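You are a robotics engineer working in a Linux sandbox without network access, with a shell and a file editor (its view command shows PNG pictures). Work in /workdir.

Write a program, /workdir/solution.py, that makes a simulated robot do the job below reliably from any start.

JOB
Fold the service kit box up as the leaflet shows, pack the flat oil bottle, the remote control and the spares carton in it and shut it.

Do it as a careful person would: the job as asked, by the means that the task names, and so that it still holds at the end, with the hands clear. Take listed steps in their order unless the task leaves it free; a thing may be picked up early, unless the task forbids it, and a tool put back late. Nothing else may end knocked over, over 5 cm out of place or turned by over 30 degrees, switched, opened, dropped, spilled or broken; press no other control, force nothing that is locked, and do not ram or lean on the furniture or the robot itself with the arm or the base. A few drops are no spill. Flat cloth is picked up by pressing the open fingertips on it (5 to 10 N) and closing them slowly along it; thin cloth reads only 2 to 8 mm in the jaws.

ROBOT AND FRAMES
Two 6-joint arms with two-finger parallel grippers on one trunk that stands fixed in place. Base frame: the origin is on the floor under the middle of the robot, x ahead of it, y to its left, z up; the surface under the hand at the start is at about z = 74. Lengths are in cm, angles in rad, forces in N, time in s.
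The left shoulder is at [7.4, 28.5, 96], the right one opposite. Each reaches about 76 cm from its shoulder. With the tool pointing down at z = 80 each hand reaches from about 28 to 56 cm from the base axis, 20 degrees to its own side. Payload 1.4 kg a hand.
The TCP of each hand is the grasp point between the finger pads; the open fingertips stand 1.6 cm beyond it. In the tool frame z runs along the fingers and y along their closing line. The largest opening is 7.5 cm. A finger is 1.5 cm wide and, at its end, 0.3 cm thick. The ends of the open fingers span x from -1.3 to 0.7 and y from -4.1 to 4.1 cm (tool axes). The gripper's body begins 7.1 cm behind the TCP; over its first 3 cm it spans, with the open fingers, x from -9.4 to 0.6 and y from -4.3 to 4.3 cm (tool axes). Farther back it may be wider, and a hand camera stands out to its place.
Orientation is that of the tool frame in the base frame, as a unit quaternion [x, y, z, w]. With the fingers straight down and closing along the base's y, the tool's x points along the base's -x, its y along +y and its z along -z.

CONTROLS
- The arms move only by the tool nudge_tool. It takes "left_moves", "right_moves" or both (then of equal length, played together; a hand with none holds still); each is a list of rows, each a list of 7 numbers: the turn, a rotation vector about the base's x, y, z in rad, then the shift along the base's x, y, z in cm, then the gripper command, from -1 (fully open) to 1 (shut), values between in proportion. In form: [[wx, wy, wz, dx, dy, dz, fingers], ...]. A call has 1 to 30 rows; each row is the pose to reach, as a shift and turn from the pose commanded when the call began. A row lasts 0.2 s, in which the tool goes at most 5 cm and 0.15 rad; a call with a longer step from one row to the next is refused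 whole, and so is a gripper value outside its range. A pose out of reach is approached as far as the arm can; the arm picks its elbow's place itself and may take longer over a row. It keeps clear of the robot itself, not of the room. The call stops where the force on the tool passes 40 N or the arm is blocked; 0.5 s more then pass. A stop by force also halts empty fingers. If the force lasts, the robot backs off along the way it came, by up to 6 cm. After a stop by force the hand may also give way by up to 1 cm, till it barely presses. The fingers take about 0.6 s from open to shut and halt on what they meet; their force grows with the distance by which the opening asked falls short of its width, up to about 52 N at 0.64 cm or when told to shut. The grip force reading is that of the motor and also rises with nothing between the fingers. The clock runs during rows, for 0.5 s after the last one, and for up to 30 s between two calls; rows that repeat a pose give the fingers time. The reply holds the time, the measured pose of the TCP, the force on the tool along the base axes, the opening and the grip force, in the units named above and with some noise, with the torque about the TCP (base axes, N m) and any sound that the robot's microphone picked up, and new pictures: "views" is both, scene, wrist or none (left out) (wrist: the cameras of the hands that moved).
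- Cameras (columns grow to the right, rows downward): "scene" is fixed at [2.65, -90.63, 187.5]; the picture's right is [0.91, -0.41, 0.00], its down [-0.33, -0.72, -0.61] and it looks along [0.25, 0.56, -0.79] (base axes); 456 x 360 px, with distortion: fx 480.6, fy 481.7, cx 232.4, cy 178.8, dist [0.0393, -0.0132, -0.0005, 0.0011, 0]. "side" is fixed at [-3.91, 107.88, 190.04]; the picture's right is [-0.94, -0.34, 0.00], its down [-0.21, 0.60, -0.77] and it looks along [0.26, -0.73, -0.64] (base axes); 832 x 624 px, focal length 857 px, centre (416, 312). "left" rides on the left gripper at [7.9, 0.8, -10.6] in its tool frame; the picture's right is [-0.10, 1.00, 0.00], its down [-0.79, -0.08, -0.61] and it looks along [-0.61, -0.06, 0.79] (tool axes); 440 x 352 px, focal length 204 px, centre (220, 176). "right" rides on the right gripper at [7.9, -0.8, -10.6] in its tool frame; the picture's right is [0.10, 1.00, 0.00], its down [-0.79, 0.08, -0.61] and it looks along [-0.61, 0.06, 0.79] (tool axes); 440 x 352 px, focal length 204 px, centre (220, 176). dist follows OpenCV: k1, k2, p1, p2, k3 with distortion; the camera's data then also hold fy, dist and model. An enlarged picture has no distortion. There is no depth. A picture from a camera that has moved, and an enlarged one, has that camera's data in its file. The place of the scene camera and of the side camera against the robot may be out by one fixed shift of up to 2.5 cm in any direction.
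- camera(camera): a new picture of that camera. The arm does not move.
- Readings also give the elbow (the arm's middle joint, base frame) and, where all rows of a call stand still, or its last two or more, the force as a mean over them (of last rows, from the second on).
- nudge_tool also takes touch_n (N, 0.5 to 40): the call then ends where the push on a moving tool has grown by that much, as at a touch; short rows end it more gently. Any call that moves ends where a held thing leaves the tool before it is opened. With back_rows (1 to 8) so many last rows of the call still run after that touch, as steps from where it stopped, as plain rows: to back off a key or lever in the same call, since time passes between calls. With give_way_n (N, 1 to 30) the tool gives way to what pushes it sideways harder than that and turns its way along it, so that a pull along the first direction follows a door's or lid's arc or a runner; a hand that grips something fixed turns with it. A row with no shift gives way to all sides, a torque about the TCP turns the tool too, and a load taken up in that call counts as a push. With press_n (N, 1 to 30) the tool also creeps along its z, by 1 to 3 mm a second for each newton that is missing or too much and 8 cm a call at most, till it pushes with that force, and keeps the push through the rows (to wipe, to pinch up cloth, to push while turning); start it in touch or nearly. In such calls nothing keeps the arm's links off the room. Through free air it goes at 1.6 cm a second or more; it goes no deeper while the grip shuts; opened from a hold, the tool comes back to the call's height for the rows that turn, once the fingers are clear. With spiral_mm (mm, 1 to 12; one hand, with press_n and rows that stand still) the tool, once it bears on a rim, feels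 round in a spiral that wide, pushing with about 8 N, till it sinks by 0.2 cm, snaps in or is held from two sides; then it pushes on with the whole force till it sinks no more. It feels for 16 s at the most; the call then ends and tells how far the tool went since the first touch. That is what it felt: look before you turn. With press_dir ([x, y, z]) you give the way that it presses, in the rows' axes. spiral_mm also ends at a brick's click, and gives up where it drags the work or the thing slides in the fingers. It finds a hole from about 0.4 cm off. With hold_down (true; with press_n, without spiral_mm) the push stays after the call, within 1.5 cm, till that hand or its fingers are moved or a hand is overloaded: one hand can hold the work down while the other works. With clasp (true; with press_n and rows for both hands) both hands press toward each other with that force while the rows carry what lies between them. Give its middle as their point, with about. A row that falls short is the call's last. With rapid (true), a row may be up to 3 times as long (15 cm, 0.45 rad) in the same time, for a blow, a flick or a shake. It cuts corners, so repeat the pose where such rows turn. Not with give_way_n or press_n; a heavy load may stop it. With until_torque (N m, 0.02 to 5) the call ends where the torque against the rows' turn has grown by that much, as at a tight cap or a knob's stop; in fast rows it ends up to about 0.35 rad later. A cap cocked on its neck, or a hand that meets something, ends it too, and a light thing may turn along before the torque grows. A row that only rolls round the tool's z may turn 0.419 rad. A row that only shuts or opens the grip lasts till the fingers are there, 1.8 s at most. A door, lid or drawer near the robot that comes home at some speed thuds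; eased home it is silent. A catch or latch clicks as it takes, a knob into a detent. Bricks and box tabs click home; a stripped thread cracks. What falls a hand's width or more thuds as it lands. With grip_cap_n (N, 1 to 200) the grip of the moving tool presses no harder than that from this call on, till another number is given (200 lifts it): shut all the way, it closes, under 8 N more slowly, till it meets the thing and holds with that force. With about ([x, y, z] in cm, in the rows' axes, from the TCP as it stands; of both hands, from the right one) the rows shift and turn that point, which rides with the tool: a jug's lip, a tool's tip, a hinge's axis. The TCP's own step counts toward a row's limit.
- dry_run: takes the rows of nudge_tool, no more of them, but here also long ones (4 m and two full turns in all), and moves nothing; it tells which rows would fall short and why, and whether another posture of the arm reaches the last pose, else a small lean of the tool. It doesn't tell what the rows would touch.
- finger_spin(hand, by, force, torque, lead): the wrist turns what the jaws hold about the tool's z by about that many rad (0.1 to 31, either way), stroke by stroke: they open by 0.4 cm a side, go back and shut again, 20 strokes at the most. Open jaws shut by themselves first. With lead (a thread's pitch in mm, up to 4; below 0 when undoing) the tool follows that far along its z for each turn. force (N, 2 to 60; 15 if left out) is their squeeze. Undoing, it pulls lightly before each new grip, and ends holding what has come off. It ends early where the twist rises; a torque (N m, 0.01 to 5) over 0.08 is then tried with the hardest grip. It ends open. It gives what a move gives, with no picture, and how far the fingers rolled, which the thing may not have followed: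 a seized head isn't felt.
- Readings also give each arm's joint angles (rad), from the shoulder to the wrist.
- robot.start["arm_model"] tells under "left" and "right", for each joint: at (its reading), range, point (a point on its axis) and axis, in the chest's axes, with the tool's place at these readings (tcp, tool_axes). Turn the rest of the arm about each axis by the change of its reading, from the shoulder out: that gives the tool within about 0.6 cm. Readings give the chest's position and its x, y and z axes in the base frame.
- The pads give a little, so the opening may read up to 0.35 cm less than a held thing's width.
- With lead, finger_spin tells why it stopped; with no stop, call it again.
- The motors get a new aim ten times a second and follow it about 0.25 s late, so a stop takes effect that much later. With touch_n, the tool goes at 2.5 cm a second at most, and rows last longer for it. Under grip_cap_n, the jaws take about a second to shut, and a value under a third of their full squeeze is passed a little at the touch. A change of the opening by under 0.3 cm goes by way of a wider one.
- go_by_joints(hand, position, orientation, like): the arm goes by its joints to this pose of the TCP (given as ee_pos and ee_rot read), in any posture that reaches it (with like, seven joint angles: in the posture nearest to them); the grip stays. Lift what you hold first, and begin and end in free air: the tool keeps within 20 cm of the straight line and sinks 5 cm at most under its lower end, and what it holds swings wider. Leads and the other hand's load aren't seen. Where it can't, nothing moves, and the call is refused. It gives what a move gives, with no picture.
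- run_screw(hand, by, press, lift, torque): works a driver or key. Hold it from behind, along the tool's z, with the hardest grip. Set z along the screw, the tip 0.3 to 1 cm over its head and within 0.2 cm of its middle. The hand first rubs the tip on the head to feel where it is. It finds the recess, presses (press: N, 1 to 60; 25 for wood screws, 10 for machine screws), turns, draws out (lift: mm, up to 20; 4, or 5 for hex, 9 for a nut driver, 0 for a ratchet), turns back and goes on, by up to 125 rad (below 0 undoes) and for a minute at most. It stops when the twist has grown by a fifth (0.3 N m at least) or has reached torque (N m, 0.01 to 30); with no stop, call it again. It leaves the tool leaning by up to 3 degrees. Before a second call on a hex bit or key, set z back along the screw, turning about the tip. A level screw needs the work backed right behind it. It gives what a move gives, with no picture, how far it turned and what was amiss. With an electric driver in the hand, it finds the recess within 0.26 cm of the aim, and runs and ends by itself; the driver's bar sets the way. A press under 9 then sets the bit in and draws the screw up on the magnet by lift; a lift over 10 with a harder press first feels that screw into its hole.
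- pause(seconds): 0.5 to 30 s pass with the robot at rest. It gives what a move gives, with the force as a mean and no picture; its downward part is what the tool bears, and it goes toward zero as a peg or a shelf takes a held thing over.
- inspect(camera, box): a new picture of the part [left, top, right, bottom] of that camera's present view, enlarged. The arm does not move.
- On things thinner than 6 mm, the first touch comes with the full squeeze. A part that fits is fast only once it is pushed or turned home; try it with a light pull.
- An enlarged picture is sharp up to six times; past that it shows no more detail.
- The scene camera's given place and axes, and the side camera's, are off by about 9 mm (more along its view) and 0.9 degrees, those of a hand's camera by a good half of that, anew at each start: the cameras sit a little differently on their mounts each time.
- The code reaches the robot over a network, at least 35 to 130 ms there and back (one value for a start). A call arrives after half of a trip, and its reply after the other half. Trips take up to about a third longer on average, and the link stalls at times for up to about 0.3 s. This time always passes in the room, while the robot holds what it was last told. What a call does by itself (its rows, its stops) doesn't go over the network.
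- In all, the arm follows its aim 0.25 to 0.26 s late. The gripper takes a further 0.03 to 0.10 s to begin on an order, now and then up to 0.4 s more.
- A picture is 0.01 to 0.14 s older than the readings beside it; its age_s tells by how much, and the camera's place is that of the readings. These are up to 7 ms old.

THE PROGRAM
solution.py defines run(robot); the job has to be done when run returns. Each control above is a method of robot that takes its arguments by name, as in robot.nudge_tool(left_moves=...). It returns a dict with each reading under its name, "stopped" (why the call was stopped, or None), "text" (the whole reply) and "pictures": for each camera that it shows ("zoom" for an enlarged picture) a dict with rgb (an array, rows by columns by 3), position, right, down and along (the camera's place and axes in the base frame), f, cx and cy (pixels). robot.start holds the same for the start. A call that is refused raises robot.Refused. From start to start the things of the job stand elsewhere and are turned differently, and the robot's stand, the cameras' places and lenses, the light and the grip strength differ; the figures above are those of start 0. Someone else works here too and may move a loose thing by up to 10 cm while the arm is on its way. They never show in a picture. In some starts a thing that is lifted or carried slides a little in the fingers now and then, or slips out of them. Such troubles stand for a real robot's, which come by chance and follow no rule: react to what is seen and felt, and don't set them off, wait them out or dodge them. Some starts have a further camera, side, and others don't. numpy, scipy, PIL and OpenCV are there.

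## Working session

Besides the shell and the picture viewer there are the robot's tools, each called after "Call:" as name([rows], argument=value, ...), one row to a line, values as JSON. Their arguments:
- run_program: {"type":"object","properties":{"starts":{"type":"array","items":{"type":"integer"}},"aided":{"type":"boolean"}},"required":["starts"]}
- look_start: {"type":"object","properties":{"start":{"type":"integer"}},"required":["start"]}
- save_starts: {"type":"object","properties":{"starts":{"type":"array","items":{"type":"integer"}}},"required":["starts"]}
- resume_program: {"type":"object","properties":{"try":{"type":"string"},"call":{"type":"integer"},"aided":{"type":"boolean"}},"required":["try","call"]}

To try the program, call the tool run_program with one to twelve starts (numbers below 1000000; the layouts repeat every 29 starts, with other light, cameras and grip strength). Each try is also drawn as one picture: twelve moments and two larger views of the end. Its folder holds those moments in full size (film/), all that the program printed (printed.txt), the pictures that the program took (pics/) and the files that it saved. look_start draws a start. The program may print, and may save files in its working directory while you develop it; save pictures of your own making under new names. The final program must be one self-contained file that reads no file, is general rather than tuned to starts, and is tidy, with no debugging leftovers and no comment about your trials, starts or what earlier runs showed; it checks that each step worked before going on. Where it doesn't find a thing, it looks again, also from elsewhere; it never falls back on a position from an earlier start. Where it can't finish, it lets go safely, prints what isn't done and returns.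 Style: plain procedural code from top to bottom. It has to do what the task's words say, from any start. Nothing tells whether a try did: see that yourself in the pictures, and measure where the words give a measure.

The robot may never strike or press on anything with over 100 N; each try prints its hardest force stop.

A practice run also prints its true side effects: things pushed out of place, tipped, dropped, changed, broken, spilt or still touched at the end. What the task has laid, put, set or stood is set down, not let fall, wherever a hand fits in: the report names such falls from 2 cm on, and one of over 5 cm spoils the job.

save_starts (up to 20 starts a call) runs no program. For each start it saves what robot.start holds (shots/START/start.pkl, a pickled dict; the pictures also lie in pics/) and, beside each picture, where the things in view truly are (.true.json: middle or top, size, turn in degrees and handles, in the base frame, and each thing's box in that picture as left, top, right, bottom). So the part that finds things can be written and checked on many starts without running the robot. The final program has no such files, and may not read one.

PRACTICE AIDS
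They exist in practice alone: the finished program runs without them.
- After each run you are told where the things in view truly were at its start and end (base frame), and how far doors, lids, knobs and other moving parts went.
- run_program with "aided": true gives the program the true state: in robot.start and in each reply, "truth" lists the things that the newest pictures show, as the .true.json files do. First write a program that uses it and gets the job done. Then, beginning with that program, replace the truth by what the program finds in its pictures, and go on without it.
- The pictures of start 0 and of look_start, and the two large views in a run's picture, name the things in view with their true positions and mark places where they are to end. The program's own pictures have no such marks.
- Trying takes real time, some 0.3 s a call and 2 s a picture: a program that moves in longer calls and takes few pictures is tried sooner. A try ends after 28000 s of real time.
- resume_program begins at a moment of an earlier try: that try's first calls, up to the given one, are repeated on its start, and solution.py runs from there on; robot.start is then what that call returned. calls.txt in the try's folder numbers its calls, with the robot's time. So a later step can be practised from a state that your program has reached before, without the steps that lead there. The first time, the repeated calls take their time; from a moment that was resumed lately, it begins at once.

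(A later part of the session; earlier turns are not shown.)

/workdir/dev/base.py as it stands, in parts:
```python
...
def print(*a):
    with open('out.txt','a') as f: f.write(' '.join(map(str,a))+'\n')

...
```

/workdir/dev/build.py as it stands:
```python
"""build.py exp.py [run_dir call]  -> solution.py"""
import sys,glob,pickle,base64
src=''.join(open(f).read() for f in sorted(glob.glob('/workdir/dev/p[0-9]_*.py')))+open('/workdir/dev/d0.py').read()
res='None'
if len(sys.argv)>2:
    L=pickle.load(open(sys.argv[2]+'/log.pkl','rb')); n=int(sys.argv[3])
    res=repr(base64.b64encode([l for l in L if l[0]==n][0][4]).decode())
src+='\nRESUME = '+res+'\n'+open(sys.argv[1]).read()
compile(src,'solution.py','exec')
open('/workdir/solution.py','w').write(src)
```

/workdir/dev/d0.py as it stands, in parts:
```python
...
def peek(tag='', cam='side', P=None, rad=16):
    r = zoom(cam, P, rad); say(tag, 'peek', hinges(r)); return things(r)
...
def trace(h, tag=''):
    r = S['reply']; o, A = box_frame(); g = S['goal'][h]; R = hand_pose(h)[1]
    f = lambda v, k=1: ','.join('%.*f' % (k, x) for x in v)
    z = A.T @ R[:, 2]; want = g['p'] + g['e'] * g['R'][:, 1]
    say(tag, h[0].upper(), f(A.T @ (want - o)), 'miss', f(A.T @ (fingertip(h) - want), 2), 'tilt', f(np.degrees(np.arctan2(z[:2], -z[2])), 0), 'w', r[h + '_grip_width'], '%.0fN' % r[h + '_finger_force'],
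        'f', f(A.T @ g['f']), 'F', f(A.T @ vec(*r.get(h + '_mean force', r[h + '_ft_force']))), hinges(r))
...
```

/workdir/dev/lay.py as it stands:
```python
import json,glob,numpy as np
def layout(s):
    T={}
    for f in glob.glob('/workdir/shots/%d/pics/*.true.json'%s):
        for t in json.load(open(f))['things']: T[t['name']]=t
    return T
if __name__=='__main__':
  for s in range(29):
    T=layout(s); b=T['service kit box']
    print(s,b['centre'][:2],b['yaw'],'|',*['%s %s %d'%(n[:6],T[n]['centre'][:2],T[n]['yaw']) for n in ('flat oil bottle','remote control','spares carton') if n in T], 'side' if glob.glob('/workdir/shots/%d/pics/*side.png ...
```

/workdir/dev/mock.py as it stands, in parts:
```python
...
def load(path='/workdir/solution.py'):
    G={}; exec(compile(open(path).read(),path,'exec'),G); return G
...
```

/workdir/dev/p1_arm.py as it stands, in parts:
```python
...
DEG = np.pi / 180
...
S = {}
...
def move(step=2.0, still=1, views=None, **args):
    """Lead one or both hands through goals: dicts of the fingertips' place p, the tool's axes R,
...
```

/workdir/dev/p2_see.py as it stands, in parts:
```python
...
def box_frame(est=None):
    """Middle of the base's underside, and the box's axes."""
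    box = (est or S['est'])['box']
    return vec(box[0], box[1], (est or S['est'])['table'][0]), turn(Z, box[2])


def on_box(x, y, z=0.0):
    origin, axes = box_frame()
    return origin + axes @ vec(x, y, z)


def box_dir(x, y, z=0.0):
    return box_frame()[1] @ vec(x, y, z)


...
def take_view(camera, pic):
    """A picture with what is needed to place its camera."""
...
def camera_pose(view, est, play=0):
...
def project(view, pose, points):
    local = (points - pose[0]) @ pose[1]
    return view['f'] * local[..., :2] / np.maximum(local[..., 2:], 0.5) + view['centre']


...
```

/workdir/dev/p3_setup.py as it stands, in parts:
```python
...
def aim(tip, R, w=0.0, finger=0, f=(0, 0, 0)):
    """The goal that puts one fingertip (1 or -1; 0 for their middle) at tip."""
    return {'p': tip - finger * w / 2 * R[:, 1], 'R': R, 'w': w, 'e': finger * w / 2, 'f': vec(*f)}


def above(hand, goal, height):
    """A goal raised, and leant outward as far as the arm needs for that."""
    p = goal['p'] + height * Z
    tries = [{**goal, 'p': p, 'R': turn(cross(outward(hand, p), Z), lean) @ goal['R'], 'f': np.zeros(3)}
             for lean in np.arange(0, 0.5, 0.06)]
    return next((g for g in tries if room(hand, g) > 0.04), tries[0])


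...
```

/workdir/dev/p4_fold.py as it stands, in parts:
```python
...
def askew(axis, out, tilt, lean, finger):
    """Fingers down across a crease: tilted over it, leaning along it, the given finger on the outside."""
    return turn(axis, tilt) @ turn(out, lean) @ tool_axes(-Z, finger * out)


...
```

```bash
cd /workdir; cat dev/p4_fold.py; cat dev/e29.py; cat dev/mock.py
```

```text
# ---------------------------------------------------------------- folding

LENGTH = {'side': 4.82, 'wing': 4.05, 'flap': 3.92, 'ear': 5.98, 'rear': 5.53, 'inner': 4.64, 'front': 10.1}
# Force (N) at the free edge under which a crease gives way.
YIELD = {'side': 4.7, 'wing': 5.2, 'flap': 7, 'front': 3}


def crease(name):
    """A point of a panel's crease, its axis, the way the unfolded panel lies from it, and the inner normal there."""
    parent, point, axis, _ = PANELS[name]
    R, t = panel_frames(S['est'])[parent]
    return t + R @ vec(*point, 0), R @ axis, R @ cross(Z, axis), R[:, 2]


def askew(axis, out, tilt, lean, finger):
    """Fingers down across a crease: tilted over it, leaning along it, the given finger on the outside."""
    return turn(axis, tilt) @ turn(out, lean) @ tool_axes(-Z, finger * out)


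def pinch_up(name, places, press=19):
    """One fingertip stands just inside the crease while the other takes the panel's edge up."""
    at, axis, out, up = crease(name)
    span = LENGTH[name.strip('+-')] + 0.45
    along = box_dir(*np.abs(PANELS[name][2]))

    def pose(place, lean, finger, tilt, w, force=0):
        return aim(at + place * along - 0.45 * out + CARD / 2 * up, askew(axis, out, tilt * DEG, lean, finger),
                   w, -finger, -force * Z)

    hand, option = choose(lambda hand, *o: [pose(*o, -4, span + 0.7, press), pose(*o, 27, span, press)],
                          (places, np.arange(-0.4, 0.41, 0.1), (1, -1)),
                          lambda hand, place, lean, finger: 0.01 * abs(place - np.mean(places)) + 0.9 * lean ** 2)
    say('pinch', name, hand, option)
    withdraw(OTHER[hand])
    start = pose(*option, -4, span + 0.7)
    travel(hand, above(hand, start, 7))
    move(**{hand: above(hand, start, 0.7)}, grip_cap_n=15)
    settle(hand)
    move(step=0.4, still=2, **{hand: [start, {'f': -press * Z, 'e': 0.6 * start['e']}]}); trace(hand)
    move(still=4, **{hand: {**pose(*option, -4, span, press), 'w': span - 1.4, 'e': 0.6 * start['e']}}); trace(hand)
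    move(**{hand: {**pose(*option, 27, span, press), 'w': span - 1.4}}, views=V); trace(hand)
    move(still=2, **{hand: {'w': span + 0.9}})
    move(step=1.5, **{hand: [{'f': np.zeros(3)}, above(hand, pose(*option, 15, span + 0.9), 7)]}, grip_cap_n=200, views=V); trace(hand)


def take_hold(hand, hold):
    travel(hand, above(hand, hold, 7))
    move(**{hand: above(hand, hold, 0.5)})
    move(still=2, **{hand: hold})


def let_go(hand):
    move(**{hand: [{'f': np.zeros(3)}, above(hand, S['goal'][hand], 7)]})


def push_over(name, places, spots, angle, wait, forces=()):
    """The other hand holds the card while a finger takes a raised panel over to the angle."""
    at, axis, out, up = crease(name)
    length, need = LENGTH[name.strip('+-')], YIELD[name.strip('+-')]
    along = box_dir(*np.abs(PANELS[name][2]))
    edge = on_panel('inner', 0, -18.3)[0] - at if name == 'front' else turn(axis, S['est'][name][0]) @ out
    begin = np.arctan2(edge @ up, edge @ out) / DEG
    lap = min(length * np.sin(begin * DEG), 1.4)

    def pose(place, tilt, lean, finger, a, off=0.0):
        ray, normal = turn(axis, a * DEG) @ out, turn(axis, a * DEG) @ up
        if a < 90:
            tip = length * ray - CARD / 2 * normal - np.interp(a, (45, 80), (lap, 1.4)) * up + off * out
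            f = need * np.clip((a - begin) / max(begin + 5, 14), 0, 1) * normal - np.interp(a, (30, 60, 90), (7.5, 3.5, 0)) * ray
        else:
            tip, f = (length - 1.4) * ray - (CARD / 2 + off) * normal, 1.2 * need * normal
        return aim(at + place * along + tip, askew(axis, out, tilt, lean, finger), 6.5, finger, f * (off == 0))

    hand, option, hold = choose_pair(lambda hand, *o: [pose(*o, begin, 0.8), pose(*o, 35), pose(*o, 90), pose(*o, angle)],
                                     (places, (-0.06, -0.13, -0.2), np.arange(-0.6, 0.61, 0.15), (1, -1)),
                                     lambda hand, place, tilt, lean, finger: 0.015 * abs(place - np.mean(places)) + 0.5 * lean ** 2 + 0.3 * tilt,
                                     spots, 22, {name: 90}, {name: angle})
    say('push', name, hand, option, 'hold', box_frame()[1].T @ (hold['p'] - on_box(0, 0)), hold['R'][:, 2])
    withdraw()
    take_hold(OTHER[hand], hold); trace(OTHER[hand])
    start = pose(*option, begin, 0.7)
    travel(hand, above(hand, start, 7))
    move(**{hand: above(hand, start, 0.6)})
    settle(hand)
    low = 0.0
    if begin < 15:
        move(step=0.4, still=2, **{hand: {**start, 'f': -2.5 * Z}}); trace(hand)
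        low = miss(hand)[2]
    raised = lambda goal: {**goal, 'p': goal['p'] + low * Z}
    first = raised(pose(*option, begin))
    move(step=0.35, **{hand: [raised(start), {**first, 'f': -2 * out}, {'f': -5 * out}]}, views=V); trace(hand)
    move(step=0.5, **{hand: [raised(pose(*option, a)) for a in (begin + 6, begin + 14, begin + 24)]}, views=V); trace(hand)
    upto = min(angle, 136) if forces else angle
    push(hand, [pose(*option, a) for a in np.r_[np.linspace(min(begin + 38, upto), upto, int((upto - begin) / 20)), upto]], views=V)
    for k, force in enumerate(forces):
        goal = pose(*option, min(angle, 140 + 4 * k))
        move(step=0.5, still=3, **{hand: {**goal, 'f': force * unit(goal['f'])}}, views=V); trace(hand)
    call('pause', seconds=wait); trace(OTHER[hand])
    back = np.linspace(angle, 0.55 * angle, 4)
    move(step=1, **{hand: [pose(*option, a, 0.1) for a in back[1:]] + [above(hand, pose(*option, back[-1] - 10, 1), 6)]}, views=V)
    trace(hand)
    let_go(OTHER[hand])
    return hand


def on_panel(name, x, y, angle=None):
    """A point of the flat blank, and the card's inner normal there, with that panel at an angle."""
    R, t = panel_frames(S['est'] if angle is None else {**S['est'], name: vec(angle * DEG)})[name]
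    return t + R @ vec(x, y, 0), R[:, 2]


# Points on the shut fingers, from their tips in tool axes.
SHUT = np.array([(x, side * np.interp(h, (0, 3, 7), (0.25, 0.7, 2.3)), -h) for h in np.arange(0, 7, 0.25)
                 for x in np.linspace(0.5, -0.5 - 0.87 * h, 5) for side in (1, -1)])


def turn_ear(name, angle, wait):
    """The shut fingers go round the corner and take the ear in with them."""
    sx, sy = (1 if '+' in name else -1), (1 if 'rear' in name else -1)
    begin = S['est'][name][0] / DEG

    frame = lambda a: panel_frames({**S['est'], name: vec(a * DEG)})[name]
    frames = {a: frame(a) for a in (begin, 8, 22, 38, 58, 65, 78, 90, 100, 120, angle)}

    def touch(R, a):
        """The fingertips' place on the blank, and from there to the point of the fingers that meets the ear."""
        share = np.clip(a / 70, 0, 1)
        place = vec(sx * (11.3 + 1.7 * share), sy * (13.1 - 1.4 * share), 0)
        points = SHUT @ R.T @ frames[a][0]
        points = points[(np.abs(place + points)[:, :2] < (14.85, 13.8)).all(1)]
        return place, points[points[:, 2].argmax()]

    def pose(hand, lean, roll, swing, a, off=0.0, force=0.0):
        R, (axes, origin) = natural(hand, on_box(sx * 10, sy * 9), lean, roll, swing), frames[a]
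        place, lead = touch(R, a)
        return aim(origin + axes @ (place - (CARD / 2 + lead[2] + off) * Z), R, f=force * axes[:, 2])

    def cost(hand, lean, roll, swing):
        R = natural(hand, on_box(sx * 10, sy * 9), lean, roll, swing)
        high = max(abs(sum(touch(R, a))[0]) - 10.15 for a in (8, 22, 38))
        return 0.15 * (lean ** 2 + swing ** 2) + 0.3 * max(high - 2.3, 0) + 0.08 * touch(R, angle)[1][2]

    hand, option, hold = choose_pair(lambda hand, *o: [pose(hand, *o, begin, 1), pose(hand, *o, 58), pose(hand, *o, angle)],
                                     ((-0.15, 0.05, 0.25, 0.45, 0.65), np.arange(-1.8, 1.9, 0.3), (-0.5, -0.25, 0, 0.25, 0.5)), cost,
                                     base_spots(-sx * vec(-4, 0, 4), -sy * vec(-2, 2, 6), 0, 0, 0.005), 20)
    say('high', [round(abs(sum(touch(pose(hand, *option, 8)['R'], a))[0]) - 10.15, 1) for a in (8, 22, 38)], touch(pose(hand, *option, 8)['R'], angle)[1])
    say('ear', name, hand, option, 'hold', box_frame()[1].T @ (hold['p'] - on_box(0, 0)), hold['R'][:, 2])
    withdraw()
    take_hold(OTHER[hand], hold)
    start = pose(hand, *option, begin, 1)
    travel(hand, above(hand, start, 6))
    move(**{hand: start})
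    push(hand, [pose(hand, *option, a, 0, 1.5) for a in (8, 22, 38, 58, 78, 100, 120, angle, angle)], most=6, views=V)
    call('pause', seconds=wait)
    move(step=1, **{hand: [pose(hand, *option, a, 0.1) for a in (120, 90, 65)] + [above(hand, pose(hand, *option, 65), 6)]}, views=V)
    trace(hand)
    let_go(OTHER[hand])


def stand_up(name):
    """One fingertip holds the base down while the other finger presses a side wall upright."""
    at, axis, out, up = crease(name)

    def pose(place, tilt, lean, finger, w, force=0):
        R = askew(axis, out, tilt, lean, finger)
        return aim(at + place * box_dir(0, 1) - 1.5 * out + CARD / 2 * up, R, w, -finger, -force * Z)

    hand, option = choose(lambda hand, *o: [pose(*o, 4.5, 10), above(hand, pose(*o, 4.5), 7)],
                          ((-2, 0, 2), (0.03, 0.1, 0.2, 0.3), np.arange(-0.6, 0.61, 0.15), (1, -1)),
                          lambda hand, place, tilt, lean, finger: 0.01 * abs(place) + 0.4 * lean ** 2 + 0.3 * tilt)
    say('stand', name, hand, option)
    withdraw(OTHER[hand])
    travel(hand, above(hand, pose(*option, 5), 8))
    move(**{hand: [pose(*option, 5), pose(*option, 5, 10)]}, views=V); trace(hand)
    shut = 1.5 * np.cos(option[1]) - 4.7 * np.sin(option[1]) - 0.2
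    move(step=0.5, still=4, **{hand: pose(*option, max(shut, 0.5), 10)}, grip_cap_n=4, views=V); trace(hand)
    move(step=0.7, **{hand: [pose(*option, 4.5, 10), pose(*option, 4.5)]}, grip_cap_n=200)
    move(**{hand: above(hand, pose(*option, 4.5), 8)}, views=V); trace(hand)


def roll_front():
    """One finger raises the front wall and takes the inner wall over the ears; then both squeeze it home."""
    axis, out = box_dir(-1, 0), box_dir(0, -1)
    bent = [S['est'][name][0] / DEG for name in ('front', 'top', 'inner')]

    def pose(place, lean, finger, angles, tilt, f, off=0.0):
        est = {**S['est'], **{n: vec(a * DEG) for n, a in zip(('front', 'top', 'inner'), angles)}}
        R, t = panel_frames(est)['inner']
        tip = t + R @ vec(place, np.interp(sum(angles), (100, 150), (-16.0, -17.0)), -CARD / 2) + off * out
        w = np.interp(sum(angles), (80, 110), (2, 5.5))
        if sum(angles) > 190:
            w = (on_box(0, -8.3) - tip) @ out / np.cos(tilt * DEG)
        return aim(tip, askew(axis, out, tilt * DEG, lean, finger), w, -finger, box_dir(0, *f))

    def way(hand, *o):
        return [pose(*o, bent, -25, (0, 0), 3.3), pose(*o, bent, -25, (0, 0)), pose(*o, (70, bent[1] + 4, bent[2] + 4), -22, (1.5, 0)),
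                pose(*o, (87, bent[1] + 9, bent[2] + 9), -15, (3, -1)), pose(*o, (90, 28, 16), -15, (4, -4)),
                pose(*o, (90, 52, 20), -15, (3, -6.5)), pose(*o, (90, 72, 22), -15, (2.5, -8)),
                pose(*o, (90, 90, 26), -15, (2.5, -8)), pose(*o, (90, 95, 38), -12, (3, -8)),
                pose(*o, (90, 95, 55), -6, (3, -6)), pose(*o, (90, 92, 75), -2, (3, -4)), pose(*o, (90, 90, 90), 0, (3, -3))]

    hand, option, hold = choose_pair(lambda *o: way(*o)[::2], ((-1.5, 0, 1.5), np.arange(-0.45, 0.46, 0.15), (1, -1)),
                                     lambda hand, place, lean, finger: 0.01 * abs(place) + 0.5 * lean ** 2,
                                     base_spots((-3, 0, 3), (1, 3, 5, 7), 0, 0), 22)
    say('roll', hand, option, 'hold', box_frame()[1].T @ (hold['p'] - on_box(0, 0)), hold['R'][:, 2])
    goals = way(hand, *option)
    withdraw()
    take_hold(OTHER[hand], hold); trace(OTHER[hand])
    travel(hand, above(hand, goals[0], 5))
    move(**{hand: goals[0]}, views=V); trace(hand)
    push(hand, goals[1:], views=V, gain=0.4)
    move(still=4, **{hand: {'w': 0}}, views=V); trace(hand)
    peek()
    move(still=2, **{hand: [{'w': 3, 'f': np.zeros(3)}]}, views=V); trace(hand)
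    move(**{hand: above(hand, S['goal'][hand], 11)}, views=V); trace(hand)
    let_go(OTHER[hand])
def main(robot):
    axis, out = box_dir(-1, 0), box_dir(0, -1)
    P = lambda y, z, tilt, w, f=(0, 0): aim(on_box(0, y, z), askew(axis, out, tilt * DEG, 0, -1), w, 1, box_dir(0, *f))
    trace('right')
    for tilt, z, up in ((8, 0.9, 0), (16, 0.9, 4), (25, 0.9, 4)):
        k = 4.2 * np.sin(tilt * DEG)
        move(step=.5, still=2, right=P(-5.3, z + .2, tilt, 3.0 + k, (2, 0)), views=V); trace('right')
        for y in (-6.0, -6.6, -7.3):
            move(step=.5, still=3, right=P(y, z, tilt, max(y + 8.3 + k - .9, 0), (2, up)), views=V); trace('right')
        if deg('inner') > 75 or things(S['reply'])['inner']['now'] > 75: break
    peek()
    move(step=.5, still=3, right=P(-7.3, z, 0, 0, (1, 0)), views=V); trace('right')
    move(still=2, right={'w': 3, 'f': np.zeros(3)}, views=V); trace('right')
    move(right=above('right', S['goal']['right'], 11), views=V); trace('right')
    peek()
"""kinematic mock: python3 dev/mock.py start  (uses solution.py)"""
import sys,pickle,json,glob,os,time
sys.path.insert(0,'/workdir/dev')
from lay import layout
def load(path='/workdir/solution.py'):
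    G={}; exec(compile(open(path).read(),path,'exec'),G); return G
class Mock:
    def __init__(s,G,n):
        s.G=G; s.start=pickle.load(open('/workdir/shots/%d/start.pkl'%n,'rb')); s.start['truth']=list(layout(n).values()); s.r=dict(s.start); s.t=0; s.calls=0
    def nudge_tool(s,**k):
        G=s.G; np=G['np']; S=G['S']; r=dict(s.r); r['stopped']=None; r['text']=''; r['truth']=[]; r['pictures']={}
        for h in G['HANDS']:
            if h+'_moves' in k:
                q=S['want'][h].copy()
                if h=='left': q=(q-[0,0,0,0,np.pi,0])*[-1,1,1,1,-1,-1]
                r[h+'_joint angles']=[q[0],q[1],0,*q[2:]]; r[h+'_grip_width']=round(S['goal'][h]['w'],2); n=len(k[h+'_moves'])
        s.t+=0.2*n+0.7; s.calls+=1; s.r=r; return r
    def pause(s,seconds): s.t+=seconds; return s.r
    def inspect(s,**k): return s.r
    def camera(s,**k): return s.r
if __name__=='__main__':
    os.chdir('/workdir/tmp'); open('out.txt','w').close()
    G=load(); G['survey']=lambda: None; G['trace']=lambda *a: None
    m=Mock(G,int(sys.argv[1]))
    if len(sys.argv)>2:
        L=pickle.load(open('/workdir/'+sys.argv[2]+'/log.pkl','rb')); m.r=[l for l in L if l[0]==int(sys.argv[3])][0][3]; m.r['text']=''; m.r['pictures']={}; m.start=m.r
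    t=time.time(); G['run'](m); print(open('out.txt').read(), 'cpu %.1f'%(time.time()-t),'sim %.0f'%m.t,'calls',m.calls)
```

```bash
cd /workdir; cat runs/039*/out.txt; ls runs/039*/ | head -60; ls tmp | head -80; cat dev/mont.py dev/lay.py
```

```text
[245]  R -0.0,-5.7,2.1 miss 0.02,0.16,0.39 tilt 0,7 w 2.68 4N f -0.3,3.3,-3.9 F -2.7,-5.2,5.2 front=90 top=98 inner=44 side+=90 ear+=90 rear+=80 side-=90 ear-=90 rear-=76 box [41.3, -8.1, 74.1] -11.0 t0
[246]  R 0.0,-5.3,1.1 miss 0.12,0.22,0.57 tilt -0,-7 w 3.42 6N f -0.0,2.0,0.0 F -2.0,-3.2,2.3 front=90 top=97 inner=46 side+=90 ear+=90 rear+=80 side-=90 ear-=90 rear-=76
[247]  R 0.0,-6.0,0.9 miss 0.09,-0.41,0.95 tilt -1,-8 w 2.1 14N f -0.0,2.0,0.0 F -1.6,-6.7,5.9 front=91 top=83 inner=79 side+=90 ear+=92 rear+=80 side-=90 ear-=92 rear-=76 box [41.4, -8.0, 74.1] -11.0 t0
[248]  R 0.0,-6.6,0.9 miss 0.09,-0.16,1.07 tilt -1,-7 w 1.54 18N f -0.0,2.0,0.0 F 0.6,-3.9,3.8 front=91 top=71 inner=99 side+=90 ear+=92 rear+=80 side-=90 ear-=92 rear-=76 box [41.4, -8.0, 74.2] -11.0 t0
[249]  R 0.0,-7.3,0.9 miss 0.20,-0.00,1.18 tilt -1,-7 w 1.0 36N f -0.0,2.0,0.0 F 0.7,-3.1,4.2 front=90 top=68 inner=112 back=1 side+=90 ear+=90 rear+=80 side-=90 ear-=90 rear-=76
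[250]  peek front=90 top=68 inner=112 back=1 side+=90 ear+=90 rear+=80 side-=90 ear-=90 rear-=76
[251]  R 0.0,-7.3,0.9 miss 0.22,-0.27,1.07 tilt 0,-0 w 0.84 53N f -0.0,1.0,0.0 F 3.5,0.0,3.8 front=90 top=65 inner=114 side+=90 ear+=90 rear+=80 side-=90 ear-=90 rear-=76 box [41.4, -8.0, 74.1] -11.0 t0
[252]  R 0.0,-7.3,0.9 miss 0.52,0.09,0.88 tilt 1,1 w 3.0 0N f 0.0,0.0,0.0 F -0.3,0.6,1.5 front=87 top=70 inner=84 side+=90 ear+=89 rear+=80 side-=90 ear-=90 rear-=76
[253]  R 0.0,-7.3,11.9 miss 0.07,-0.46,0.01 tilt 0,-0 w 2.98 0N f 0.0,0.0,0.0 F -0.4,0.3,-1.2 front=52 top=55 inner=63 side+=90 ear+=87 rear+=80 side-=88 ear-=86 rear-=76
[254]  peek front=52 top=55 inner=63 side+=90 ear+=87 rear+=80 side-=88 ear-=86 rear-=76
c246_right.png
c247_right.png
c248_right.png
c249_right.png
c250_zoom.png
c251_right.png
c252_right.png
c253_right.png
c254_zoom.png
calls.txt
film
film.png
log.pkl
out.txt
pics
printed.txt
solution.py
a.png
leaf.png
log.pkl
out.txt
scenes1.png
sides1.png
start.pkl
import sys,cv2,numpy as np,glob,os
def mont(fs,out='tmp/a.png',cols=3,w=520,gamma=0.75):
    ims=[]
    for f in fs:
        i=cv2.imread(f) if isinstance(f,str) else f
        i=cv2.resize(i,(w,int(w*0.78)),interpolation=cv2.INTER_AREA if i.shape[1]>w else cv2.INTER_CUBIC)
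        i=np.clip((i/255.)**gamma*255,0,255).astype('u1')
        if isinstance(f,str): cv2.putText(i,os.path.basename(f)[:-4],(4,16),0,0.5,(0,255,255),1)
        ims.append(i)
    while len(ims)%cols: ims.append(ims[0]*0)
    cv2.imwrite(out,np.vstack([np.hstack(ims[i:i+cols]) for i in range(0,len(ims),cols)]))
if __name__=='__main__':
    mont(sys.argv[3:],cols=int(sys.argv[1]),w=int(sys.argv[2]))
import json,glob,numpy as np
def layout(s):
    T={}
    for f in glob.glob('/workdir/shots/%d/pics/*.true.json'%s):
        for t in json.load(open(f))['things']: T[t['name']]=t
    return T
if __name__=='__main__':
  for s in range(29):
    T=layout(s); b=T['service kit box']
    print(s,b['centre'][:2],b['yaw'],'|',*['%s %s %d'%(n[:6],T[n]['centre'][:2],T[n]['yaw']) for n in ('flat oil bottle','remote control','spares carton') if n in T], 'side' if glob.glob('/workdir/shots/%d/pics/*side.png'%s) else '')
```

View /workdir/tmp/leaf.png

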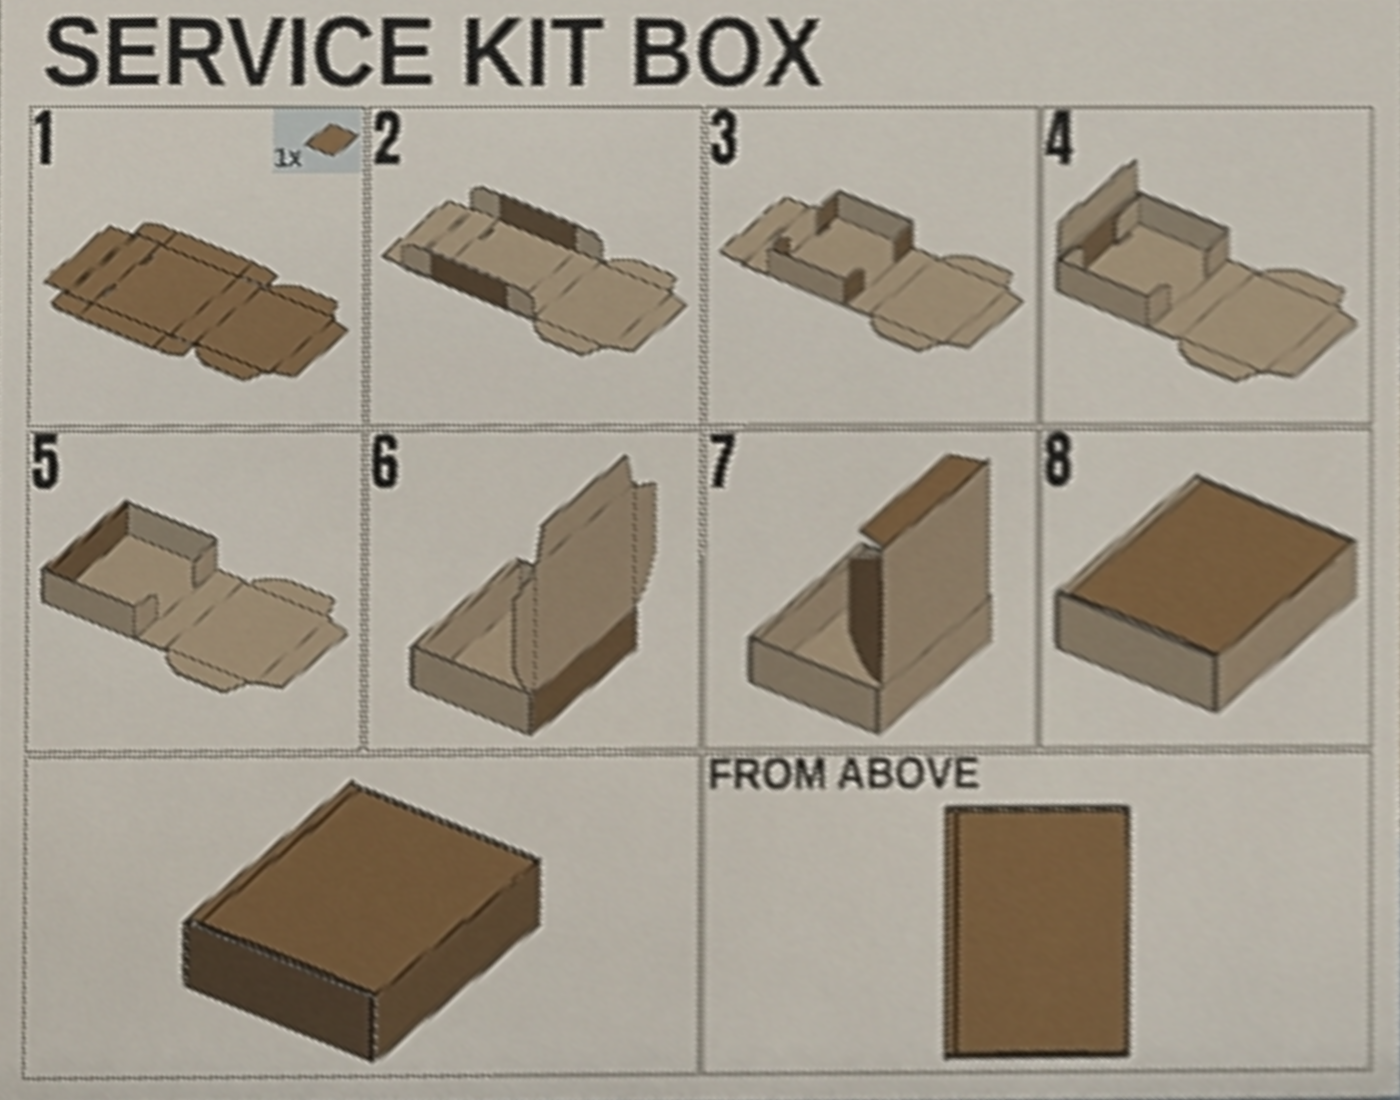

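```bash
cd /workdir; python3 dev/mont.py 3 520 runs/039*/c248_right.png runs/039*/c249_right.png runs/039*/c250_zoom.png runs/039*/c252_right.png runs/039*/c253_right.png runs/039*/c254_zoom.png; python3 -c "
import pickle
L=pickle.load(open('runs/039_start7/log.pkl','rb'))
for t in L[3][3]['truth']: print(t)
"
```

```text
{'name': 'service kit box', 'centre': [41.4, -8.0, 74.2], 'size': [20.3, 16.3, 0.3], 'yaw': -11.0, 'tilt': 0, 'foot_top_z': [74.0, 74.4]}
{'name': 'flat oil bottle', 'centre': [42.3, -39.9, 75.0], 'size': [3.8, 10.7, 2.0], 'yaw': 101.0, 'tilt': 0, 'foot_top_z': [74.0, 76.0]}
{'name': 'service kit box inside', 'top': [41.4, -7.8, 74.3], 'size': [17.6, 12.6], 'yaw': -11.0}
{'name': 'remote control', 'centre': [30.0, -34.9, 74.8], 'size': [3.6, 9.6, 1.7], 'yaw': -107.0, 'tilt': 0, 'foot_top_z': [74.0, 75.7]}
{'name': 'spares carton', 'centre': [30.3, 27.5, 75.0], 'size': [4.4, 6.6, 2.0], 'yaw': -177.0, 'tilt': 0, 'foot_top_z': [74.0, 76.0]}
{'name': 'service kit box inner wall', 'centre': [40.0, -15.3, 76.9], 'handles': [[40.0, -15.3, 75.4]], 'moves': 'turns', 'axis': [-0.98, 0.18, 0.0], 'pivot': [40.0, -15.3, 79.3], 'now': 112.1, 'shut_open': [90.0, 0.0]}
{'name': 'service kit box wall top', 'centre': [40.0, -15.6, 79.2], 'moves': 'turns', 'axis': [-0.98, 0.18, 0.0], 'pivot': [39.9, -15.9, 79.1], 'now': 67.8, 'shut_open': [90.0, 0.0]}
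{'name': 'service kit box front wall', 'centre': [39.9, -15.9, 76.7], 'moves': 'turns', 'axis': [-0.98, 0.18, 0.0], 'pivot': [39.9, -16.0, 74.3], 'now': 90.5, 'shut_open': [90.0, 0.0]}
{'name': 'service kit box back wall', 'centre': [43.4, 2.4, 74.1], 'moves': 'turns', 'axis': [0.98, -0.18, 0.0], 'pivot': [42.9, 0.1, 74.1], 'now': 0.6, 'shut_open': [90.0, 0.0]}
{'name': 'service kit box left back ear', 'centre': [35.6, 1.8, 76.5], 'handles': [[37.6, 1.9, 75.5]], 'moves': 'turns', 'axis': [0.0, -0.01, -1.0], 'pivot': [32.9, 1.6, 76.6], 'now': 76.2, 'shut_open': [90.0, 0.0]}
{'name': 'service kit box right front ear', 'centre': [47.1, -17.0, 76.7], 'handles': [[44.9, -16.5, 76.2]], 'moves': 'turns', 'axis': [0.0, -0.01, -1.0], 'pivot': [50.0, -17.5, 76.7], 'now': 90.0, 'shut_open': [90.0, 0.0]}
{'name': 'service kit box left front ear', 'centre': [32.9, -14.3, 76.7], 'handles': [[35.1, -14.7, 75.7]], 'moves': 'turns', 'axis': [0.0, 0.01, 1.0], 'pivot': [30.0, -13.8, 76.7], 'now': 90.0, 'shut_open': [90.0, 0.0]}
{'name': 'service kit box left side', 'centre': [31.4, -6.1, 76.6], 'moves': 'turns', 'axis': [0.18, 0.98, -0.01], 'pivot': [31.4, -6.1, 74.2], 'now': 90.2, 'shut_open': [90.0, 0.0]}
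{'name': 'service kit box right back ear', 'centre': [50.3, -1.2, 76.5], 'handles': [[48.4, -0.4, 76.1]], 'moves': 'turns', 'axis': [0.0, 0.01, 1.0], 'pivot': [52.8, -2.1, 76.6], 'now': 79.9, 'shut_open': [90.0, 0.0]}
{'name': 'service kit box right side', 'centre': [51.4, -9.8, 76.6], 'moves': 'turns', 'axis': [-0.18, -0.98, 0.01], 'pivot': [51.4, -9.8, 74.2], 'now': 90.0, 'shut_open': [90.0, 0.0]}
{'name': 'service kit box lid', 'centre': [45.2, 12.3, 74.2], 'moves': 'turns', 'axis': [0.98, -0.18, 0.0], 'pivot': [43.8, 4.8, 74.2], 'now': -0.2, 'shut_open': [90.0, 0.0]}
```

View /workdir/tmp/a.png

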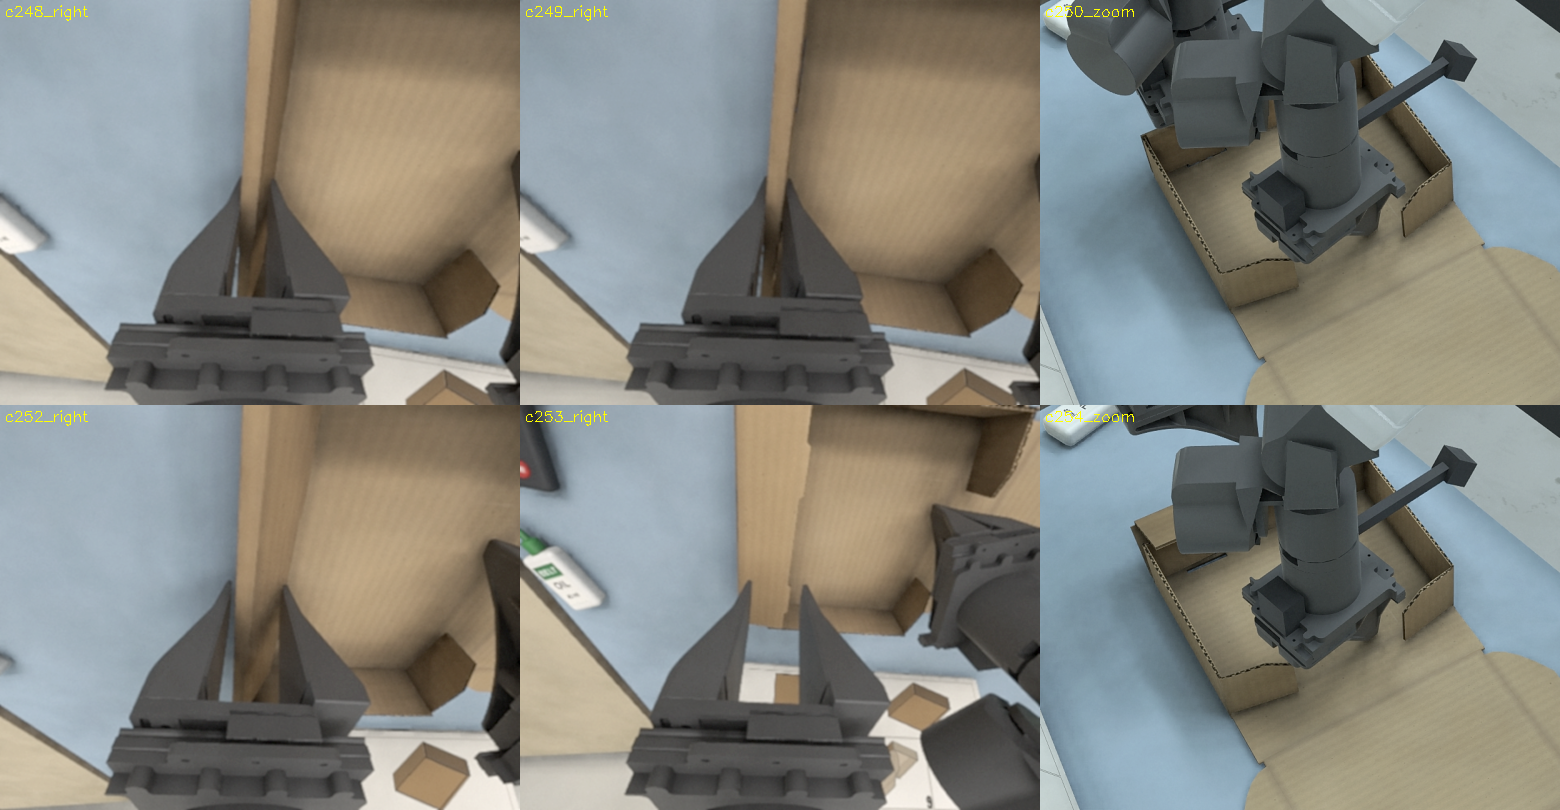

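```bash
cd /workdir; cat > dev/rect.py <<'E'
"""rectify wrist pictures onto the box plane"""
import sys,pickle,glob
sys.path.insert(0,'/workdir/dev')
from mock import load
G=load(); globals().update(G)
def state(run,n):
    L=pickle.load(open(glob.glob('/workdir/runs/%s*'%run)[0]+'/log.pkl','rb')); l=[x for x in L if x[0]==n][0]
    S.update(pickle.loads(l[4])); S['reply']=l[3]
    for g in S['goal'].values(): g.setdefault('e',0.)
    return l
def view_of(run,n,cam):
    l=state(run,n); pic=dict(l[3]['pics'][cam]); pic['rgb']=cv2.imread(glob.glob('/workdir/runs/%s*/c%03d_%s.png'%(run,n,cam))[0])[:,:,::-1]
    return take_view(cam,pic)
def rect(v,est,xs,ys,z=0.3):
    o,A=box_frame(est); g=np.stack(np.meshgrid(xs,ys,[z]),-1)[:,:,0]@A.T+o
    px=project(v,camera_pose(v,est),g).astype('f4')
    return cv2.remap(np.ascontiguousarray(v['rgb']),px[...,0],px[...,1],cv2.INTER_CUBIC)
if __name__=='__main__':
    state('024',13); est=S['est']; ims=[]
    for f in sorted(glob.glob('/workdir/runs/024*/c0*_*.png'))[:10]:
        n,c=f.split('/')[-1][1:-4].split('_'); v=view_of('024',int(n),c)
        im=rect(v,est,np.arange(-11,11,.03),np.arange(-5.5,-9.5,-.03))
        for y in (-7,-7.5,-8): 
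            im[int((-5.5-y)/.03),::40]=255; im[int((-5.5-y)/.03),1::40]=255
        ims.append(im)
    cv2.imwrite('/workdir/tmp/a.png',np.vstack([np.hstack(ims[i:i+2]) for i in range(0,len(ims)-1,2)])[:,:,::-1])
E
python3 dev/rect.py; ls runs/024*/ | head -20
```

```text
c002_left.png
c003_left.png
c004_left.png
c005_left.png
c006_left.png
c008_right.png
c009_right.png
c010_right.png
c011_right.png
c012_right.png
c022_right.png
c023_right.png
c024_right.png
c026_right.png
c027_side.png
c037_left.png
c038_left.png
c039_left.png
c040_left.png
c041_left.png
```

View /workdir/tmp/a.png

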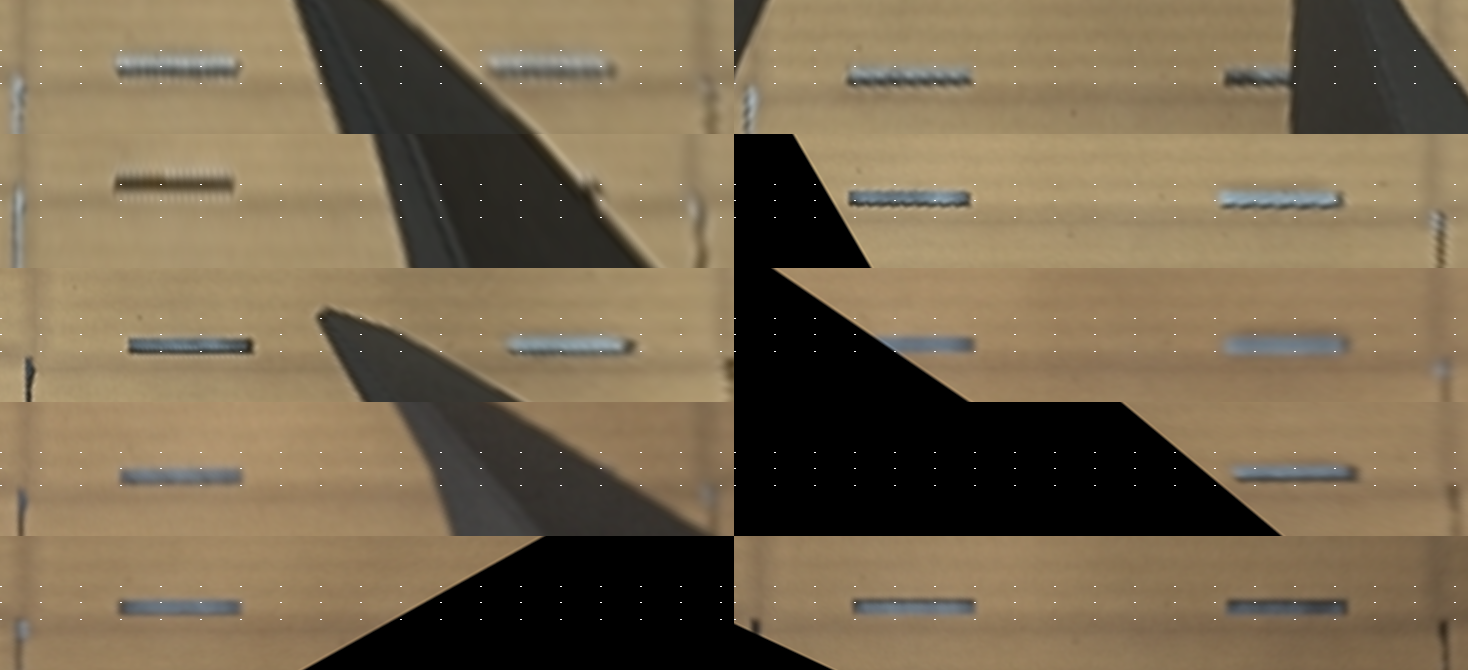

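```bash
cd /workdir; cat > dev/e30.py <<'E'
def main(robot):
    axis, out = box_dir(-1, 0), box_dir(0, -1)
    P = lambda y, z, tilt, w, f=(0, 0): aim(on_box(0, y, z), askew(axis, out, tilt * DEG, 0, -1), w, 1, box_dir(0, *f))
    trace('right')
    for cap in (24, 18, 14, 11, 9, 7):
        move(step=.5, still=6, right={'w': 0, 'f': box_dir(0, 1, -3)}, grip_cap_n=cap, views=V); trace('right', cap)
    for cap, down in ((10, 8), (14, 14), (20, 20), (12, 20), (8, 20), (16, 20)):
        move(step=.5, still=6, right={'w': 0, 'f': box_dir(0, 1, -down)}, grip_cap_n=cap, views=V); trace('right', cap)
    peek()
    move(still=2, right={'w': 3, 'f': np.zeros(3)}, views=V); trace('right')
    move(right=above('right', S['goal']['right'], 11), views=V); trace('right')
    peek()
E
python3 dev/build.py dev/e30.py runs/039_start7 249; cat runs/039*/calls.txt | tail -12
```

```text
243 540.1 s nudge_tool
244 541.9 s nudge_tool
245 542.9 s nudge_tool
246 545.1 s nudge_tool
247 546.5 s nudge_tool
248 547.9 s nudge_tool
249 549.4 s nudge_tool
250 549.4 s inspect
251 551.1 s nudge_tool
252 552.5 s nudge_tool
253 554.5 s nudge_tool
254 554.6 s inspect
```

Call:
resume_program(try="039_start7", call=249, aided=true)

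```text
start 7: the program ran to its end; ended at 579 s after 16 calls; force stops 0; side effects: kit box is still touched; picture: runs/040_start7/film.png
truly, at the start (base frame, cm): service kit box middle [41.3, -7.9, 74.1], turned -10.0 degrees; flat oil bottle middle [42.3, -39.9, 75.0], turned 101.0 degrees; service kit box inside top [41.3, -7.7, 74.3], turned -10.0 degrees; remote control middle [30.0, -34.9, 74.8], turned -107.0 degrees; spares carton middle [30.3, 27.5, 75.0], turned -177.0 degrees; service kit box left back ear middle [30.9, 4.7, 74.1], turned to 0.0 degrees (shut 90.0, open 0.0); service kit box inner wall middle [38.4, -23.6, 74.1], turned to -0.0 degrees (shut 90.0, open 0.0); service kit box wall top middle [38.9, -21.0, 74.1], turned to -0.0 degrees (shut 90.0, open 0.0); service kit box front wall middle [39.4, -18.3, 74.1], turned to -0.0 degrees (shut 90.0, open 0.0); service kit box left side middle [28.9, -5.6, 74.1], turned to 0.0 degrees (shut 90.0, open 0.0); service kit box left front ear middle [27.0, -16.2, 74.1], turned to -0.0 degrees (shut 90.0, open 0.0); service kit box left lid wing middle [33.7, 14.8, 74.1], turned to 0.0 degrees (shut 90.0, open 0.0); service kit box back wall middle [43.2, 2.5, 74.1], turned to -0.0 degrees (shut 90.0, open 0.0); service kit box right front ear middle [51.7, -20.7, 74.1], turned to -0.0 degrees (shut 90.0, open 0.0); service kit box lid middle [45.0, 12.4, 74.1], turned to 0.0 degrees (shut 90.0, open 0.0); service kit box right side middle [53.7, -10.1, 74.1], turned to 0.0 degrees (shut 90.0, open 0.0)
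truly, at the end (base frame, cm): service kit box middle [41.4, -7.9, 74.1], turned -11.0 degrees; flat oil bottle middle [42.3, -39.9, 75.0], turned 101.0 degrees; service kit box inside top [41.4, -7.8, 74.3], turned -11.0 degrees; remote control middle [30.0, -34.9, 74.8], turned -107.0 degrees; spares carton middle [30.3, 27.5, 75.0], turned -177.0 degrees; service kit box back wall middle [43.3, 2.5, 74.1], turned to 0.3 degrees (shut 90.0, open 0.0); service kit box left back ear middle [35.6, 1.8, 76.5], turned to 76.1 degrees (shut 90.0, open 0.0); service kit box wall top middle [40.0, -15.7, 79.0], turned to 79.8 degrees (shut 90.0, open 0.0); service kit box left side middle [31.4, -6.1, 76.6], turned to 90.2 degrees (shut 90.0, open 0.0); service kit box right back ear middle [50.3, -1.2, 76.5], turned to 79.9 degrees (shut 90.0, open 0.0); service kit box inner wall middle [40.1, -15.3, 76.7], turned to 99.2 degrees (shut 90.0, open 0.0); service kit box front wall middle [39.9, -16.0, 76.6], turned to 89.5 degrees (shut 90.0, open 0.0); service kit box right front ear middle [47.1, -17.0, 76.6], turned to 89.6 degrees (shut 90.0, open 0.0); service kit box left front ear middle [32.9, -14.3, 76.5], turned to 89.6 degrees (shut 90.0, open 0.0); service kit box lid middle [45.2, 12.3, 74.2], turned to -0.2 degrees (shut 90.0, open 0.0); service kit box right side middle [51.4, -9.8, 76.6], turned to 90.0 degrees (shut 90.0, open 0.0)
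truly, parts that move: service kit box left back ear turns from 90 (shut) to 0 (open) degrees: 0 at the start, 0 to 76.2 on the way, 76.1 at the end; service kit box inner wall turns from 90 (shut) to 0 (open) degrees: -0 at the start, -0 to 112.1 on the way, 99.2 at the end; service kit box wall top turns from 90 (shut) to 0 (open) degrees: -0 at the start, -0 to 97.7 on the way, 79.8 at the end; service kit box front wall turns from 90 (shut) to 0 (open) degrees: -0 at the start, -0 to 90.6 on the way, 89.5 at the end; service kit box left side turns from 90 (shut) to 0 (open) degrees: 0 at the start, 0 to 90.2 on the way, 90.2 at the end; service kit box left front ear turns from 90 (shut) to 0 (open) degrees: -0 at the start, -0 to 90 on the way, 89.6 at the end; service kit box left lid wing turns from 90 (shut) to 0 (open) degrees: 0 at the start, 0 to 0.1 on the way, 0.1 at the end; service kit box back wall turns from 90 (shut) to 0 (open) degrees: -0 at the start, -0 to 0.6 on the way, 0.3 at the end
```

```bash
cd /workdir; cat runs/040*/out.txt | cut -c1-170
```

```text
[249]  R 0.0,-7.3,0.9 miss 0.20,-0.00,1.18 tilt -1,-7 w 1.0 37N f -0.0,2.0,0.0 F 0.4,-3.2,4.3 front=90 top=68 inner=112 back=1 side+=90 rear+=80 side-=90 rear-=76 box [41
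[250] 24 R 0.0,-7.3,0.9 miss 0.22,-0.04,1.08 tilt -0,-7 w 1.04 25N f -0.0,1.0,-3.0 F 1.6,-2.2,6.8 front=90 top=68 inner=112 side+=90 rear+=80 side-=90 rear-=76 box [41.4,
[251] 18 R 0.0,-7.3,0.9 miss 0.22,-0.04,1.08 tilt -0,-7 w 1.04 18N f -0.0,1.0,-3.0 F 1.9,-1.9,6.9 front=90 top=69 inner=111 side+=90 rear+=80 side-=90 rear-=76
[252] 14 R 0.0,-7.3,0.9 miss 0.20,-0.05,1.04 tilt -0,-7 w 1.04 18N f -0.0,1.0,-3.0 F 1.8,-1.8,6.6 front=90 top=69 inner=111 side+=90 rear+=80 side-=90 rear-=76
[253] 11 R 0.0,-7.3,0.9 miss 0.20,-0.05,1.04 tilt -0,-7 w 1.06 12N f -0.0,1.0,-3.0 F 1.4,-1.4,6.5 front=90 top=69 inner=111 side+=90 rear+=80 side-=90 rear-=76
[254] 9 R 0.0,-7.3,0.9 miss 0.21,-0.07,1.04 tilt -0,-7 w 1.06 13N f -0.0,1.0,-3.0 F 1.1,-1.2,6.7 front=90 top=69 inner=111 side+=90 rear+=80 side-=90 rear-=76
[255] 7 R 0.0,-7.3,0.9 miss 0.25,0.00,1.07 tilt -0,-7 w 1.08 8N f -0.0,1.0,-3.0 F -0.6,-1.8,4.9 front=90 top=72 inner=109 side+=90 rear+=80 side-=90 rear-=76
[256] 10 R 0.0,-7.3,0.9 miss 0.29,0.01,1.07 tilt 0,-7 w 1.1 8N f -0.0,1.0,-8.0 F -0.4,-1.5,9.6 front=90 top=78 inner=102 side+=90 rear+=80 side-=90 rear-=76
[257] NOTE ['heard: click, click']
[257] 14 R 0.0,-7.3,0.9 miss 0.34,0.00,0.85 tilt 0,-7 w 1.1 12N f -0.0,1.0,-14.0 F -0.8,-2.4,15.1 front=90 top=79 inner=101 side+=90 rear+=80 side-=90 rear-=76
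[258] 20 R 0.0,-7.3,0.9 miss 0.47,0.09,0.54 tilt 1,-7 w 1.08 17N f -0.0,1.0,-20.0 F -1.1,-3.1,21.1 front=90 top=80 inner=101 side+=90 rear+=80 side-=90 rear-=76 box [41.4
[259] 12 R 0.0,-7.3,0.9 miss 0.44,0.05,-0.30 tilt 1,-7 w 1.12 14N f -0.0,1.0,-20.0 F -0.8,-3.3,18.3 front=90 top=80 inner=101 side+=90 rear+=80 side-=90 rear-=76
[260] 8 R 0.0,-7.3,0.9 miss 0.49,0.08,-0.54 tilt 1,-7 w 1.16 8N f -0.0,1.0,-20.0 F -0.7,-2.6,17.0 front=90 top=80 inner=100 side+=90 rear+=80 side-=90 rear-=76
[261] 16 R 0.0,-7.3,0.9 miss 0.50,0.02,-0.58 tilt 1,-7 w 1.12 15N f -0.0,1.0,-20.0 F -1.8,-3.4,17.8 front=90 top=80 inner=100 side+=90 rear+=80 side-=90 rear-=76
[262]  peek front=90 top=80 inner=100 side+=90 ear+=90 rear+=80 side-=90 ear-=90 rear-=76
[263]  R 0.0,-7.3,0.9 miss 0.17,-0.60,-0.19 tilt 0,-9 w 3.0 0N f 0.0,0.0,0.0 F 0.2,-0.1,-1.0 front=90 top=80 inner=99 side+=90 ear+=90 rear+=80 side-=90 ear-=90 rear-=76
[264]  R 0.0,-7.3,11.9 miss 0.40,-0.55,0.13 tilt 0,-8 w 3.0 0N f 0.0,0.0,0.0 F 0.1,0.1,-0.7 front=90 top=80 inner=99 side+=90 ear+=90 rear+=80 side-=90 ear-=90 rear-=76
[265]  peek front=90 top=80 inner=99 side+=90 ear+=90 rear+=80 side-=90 ear-=90 rear-=76
```

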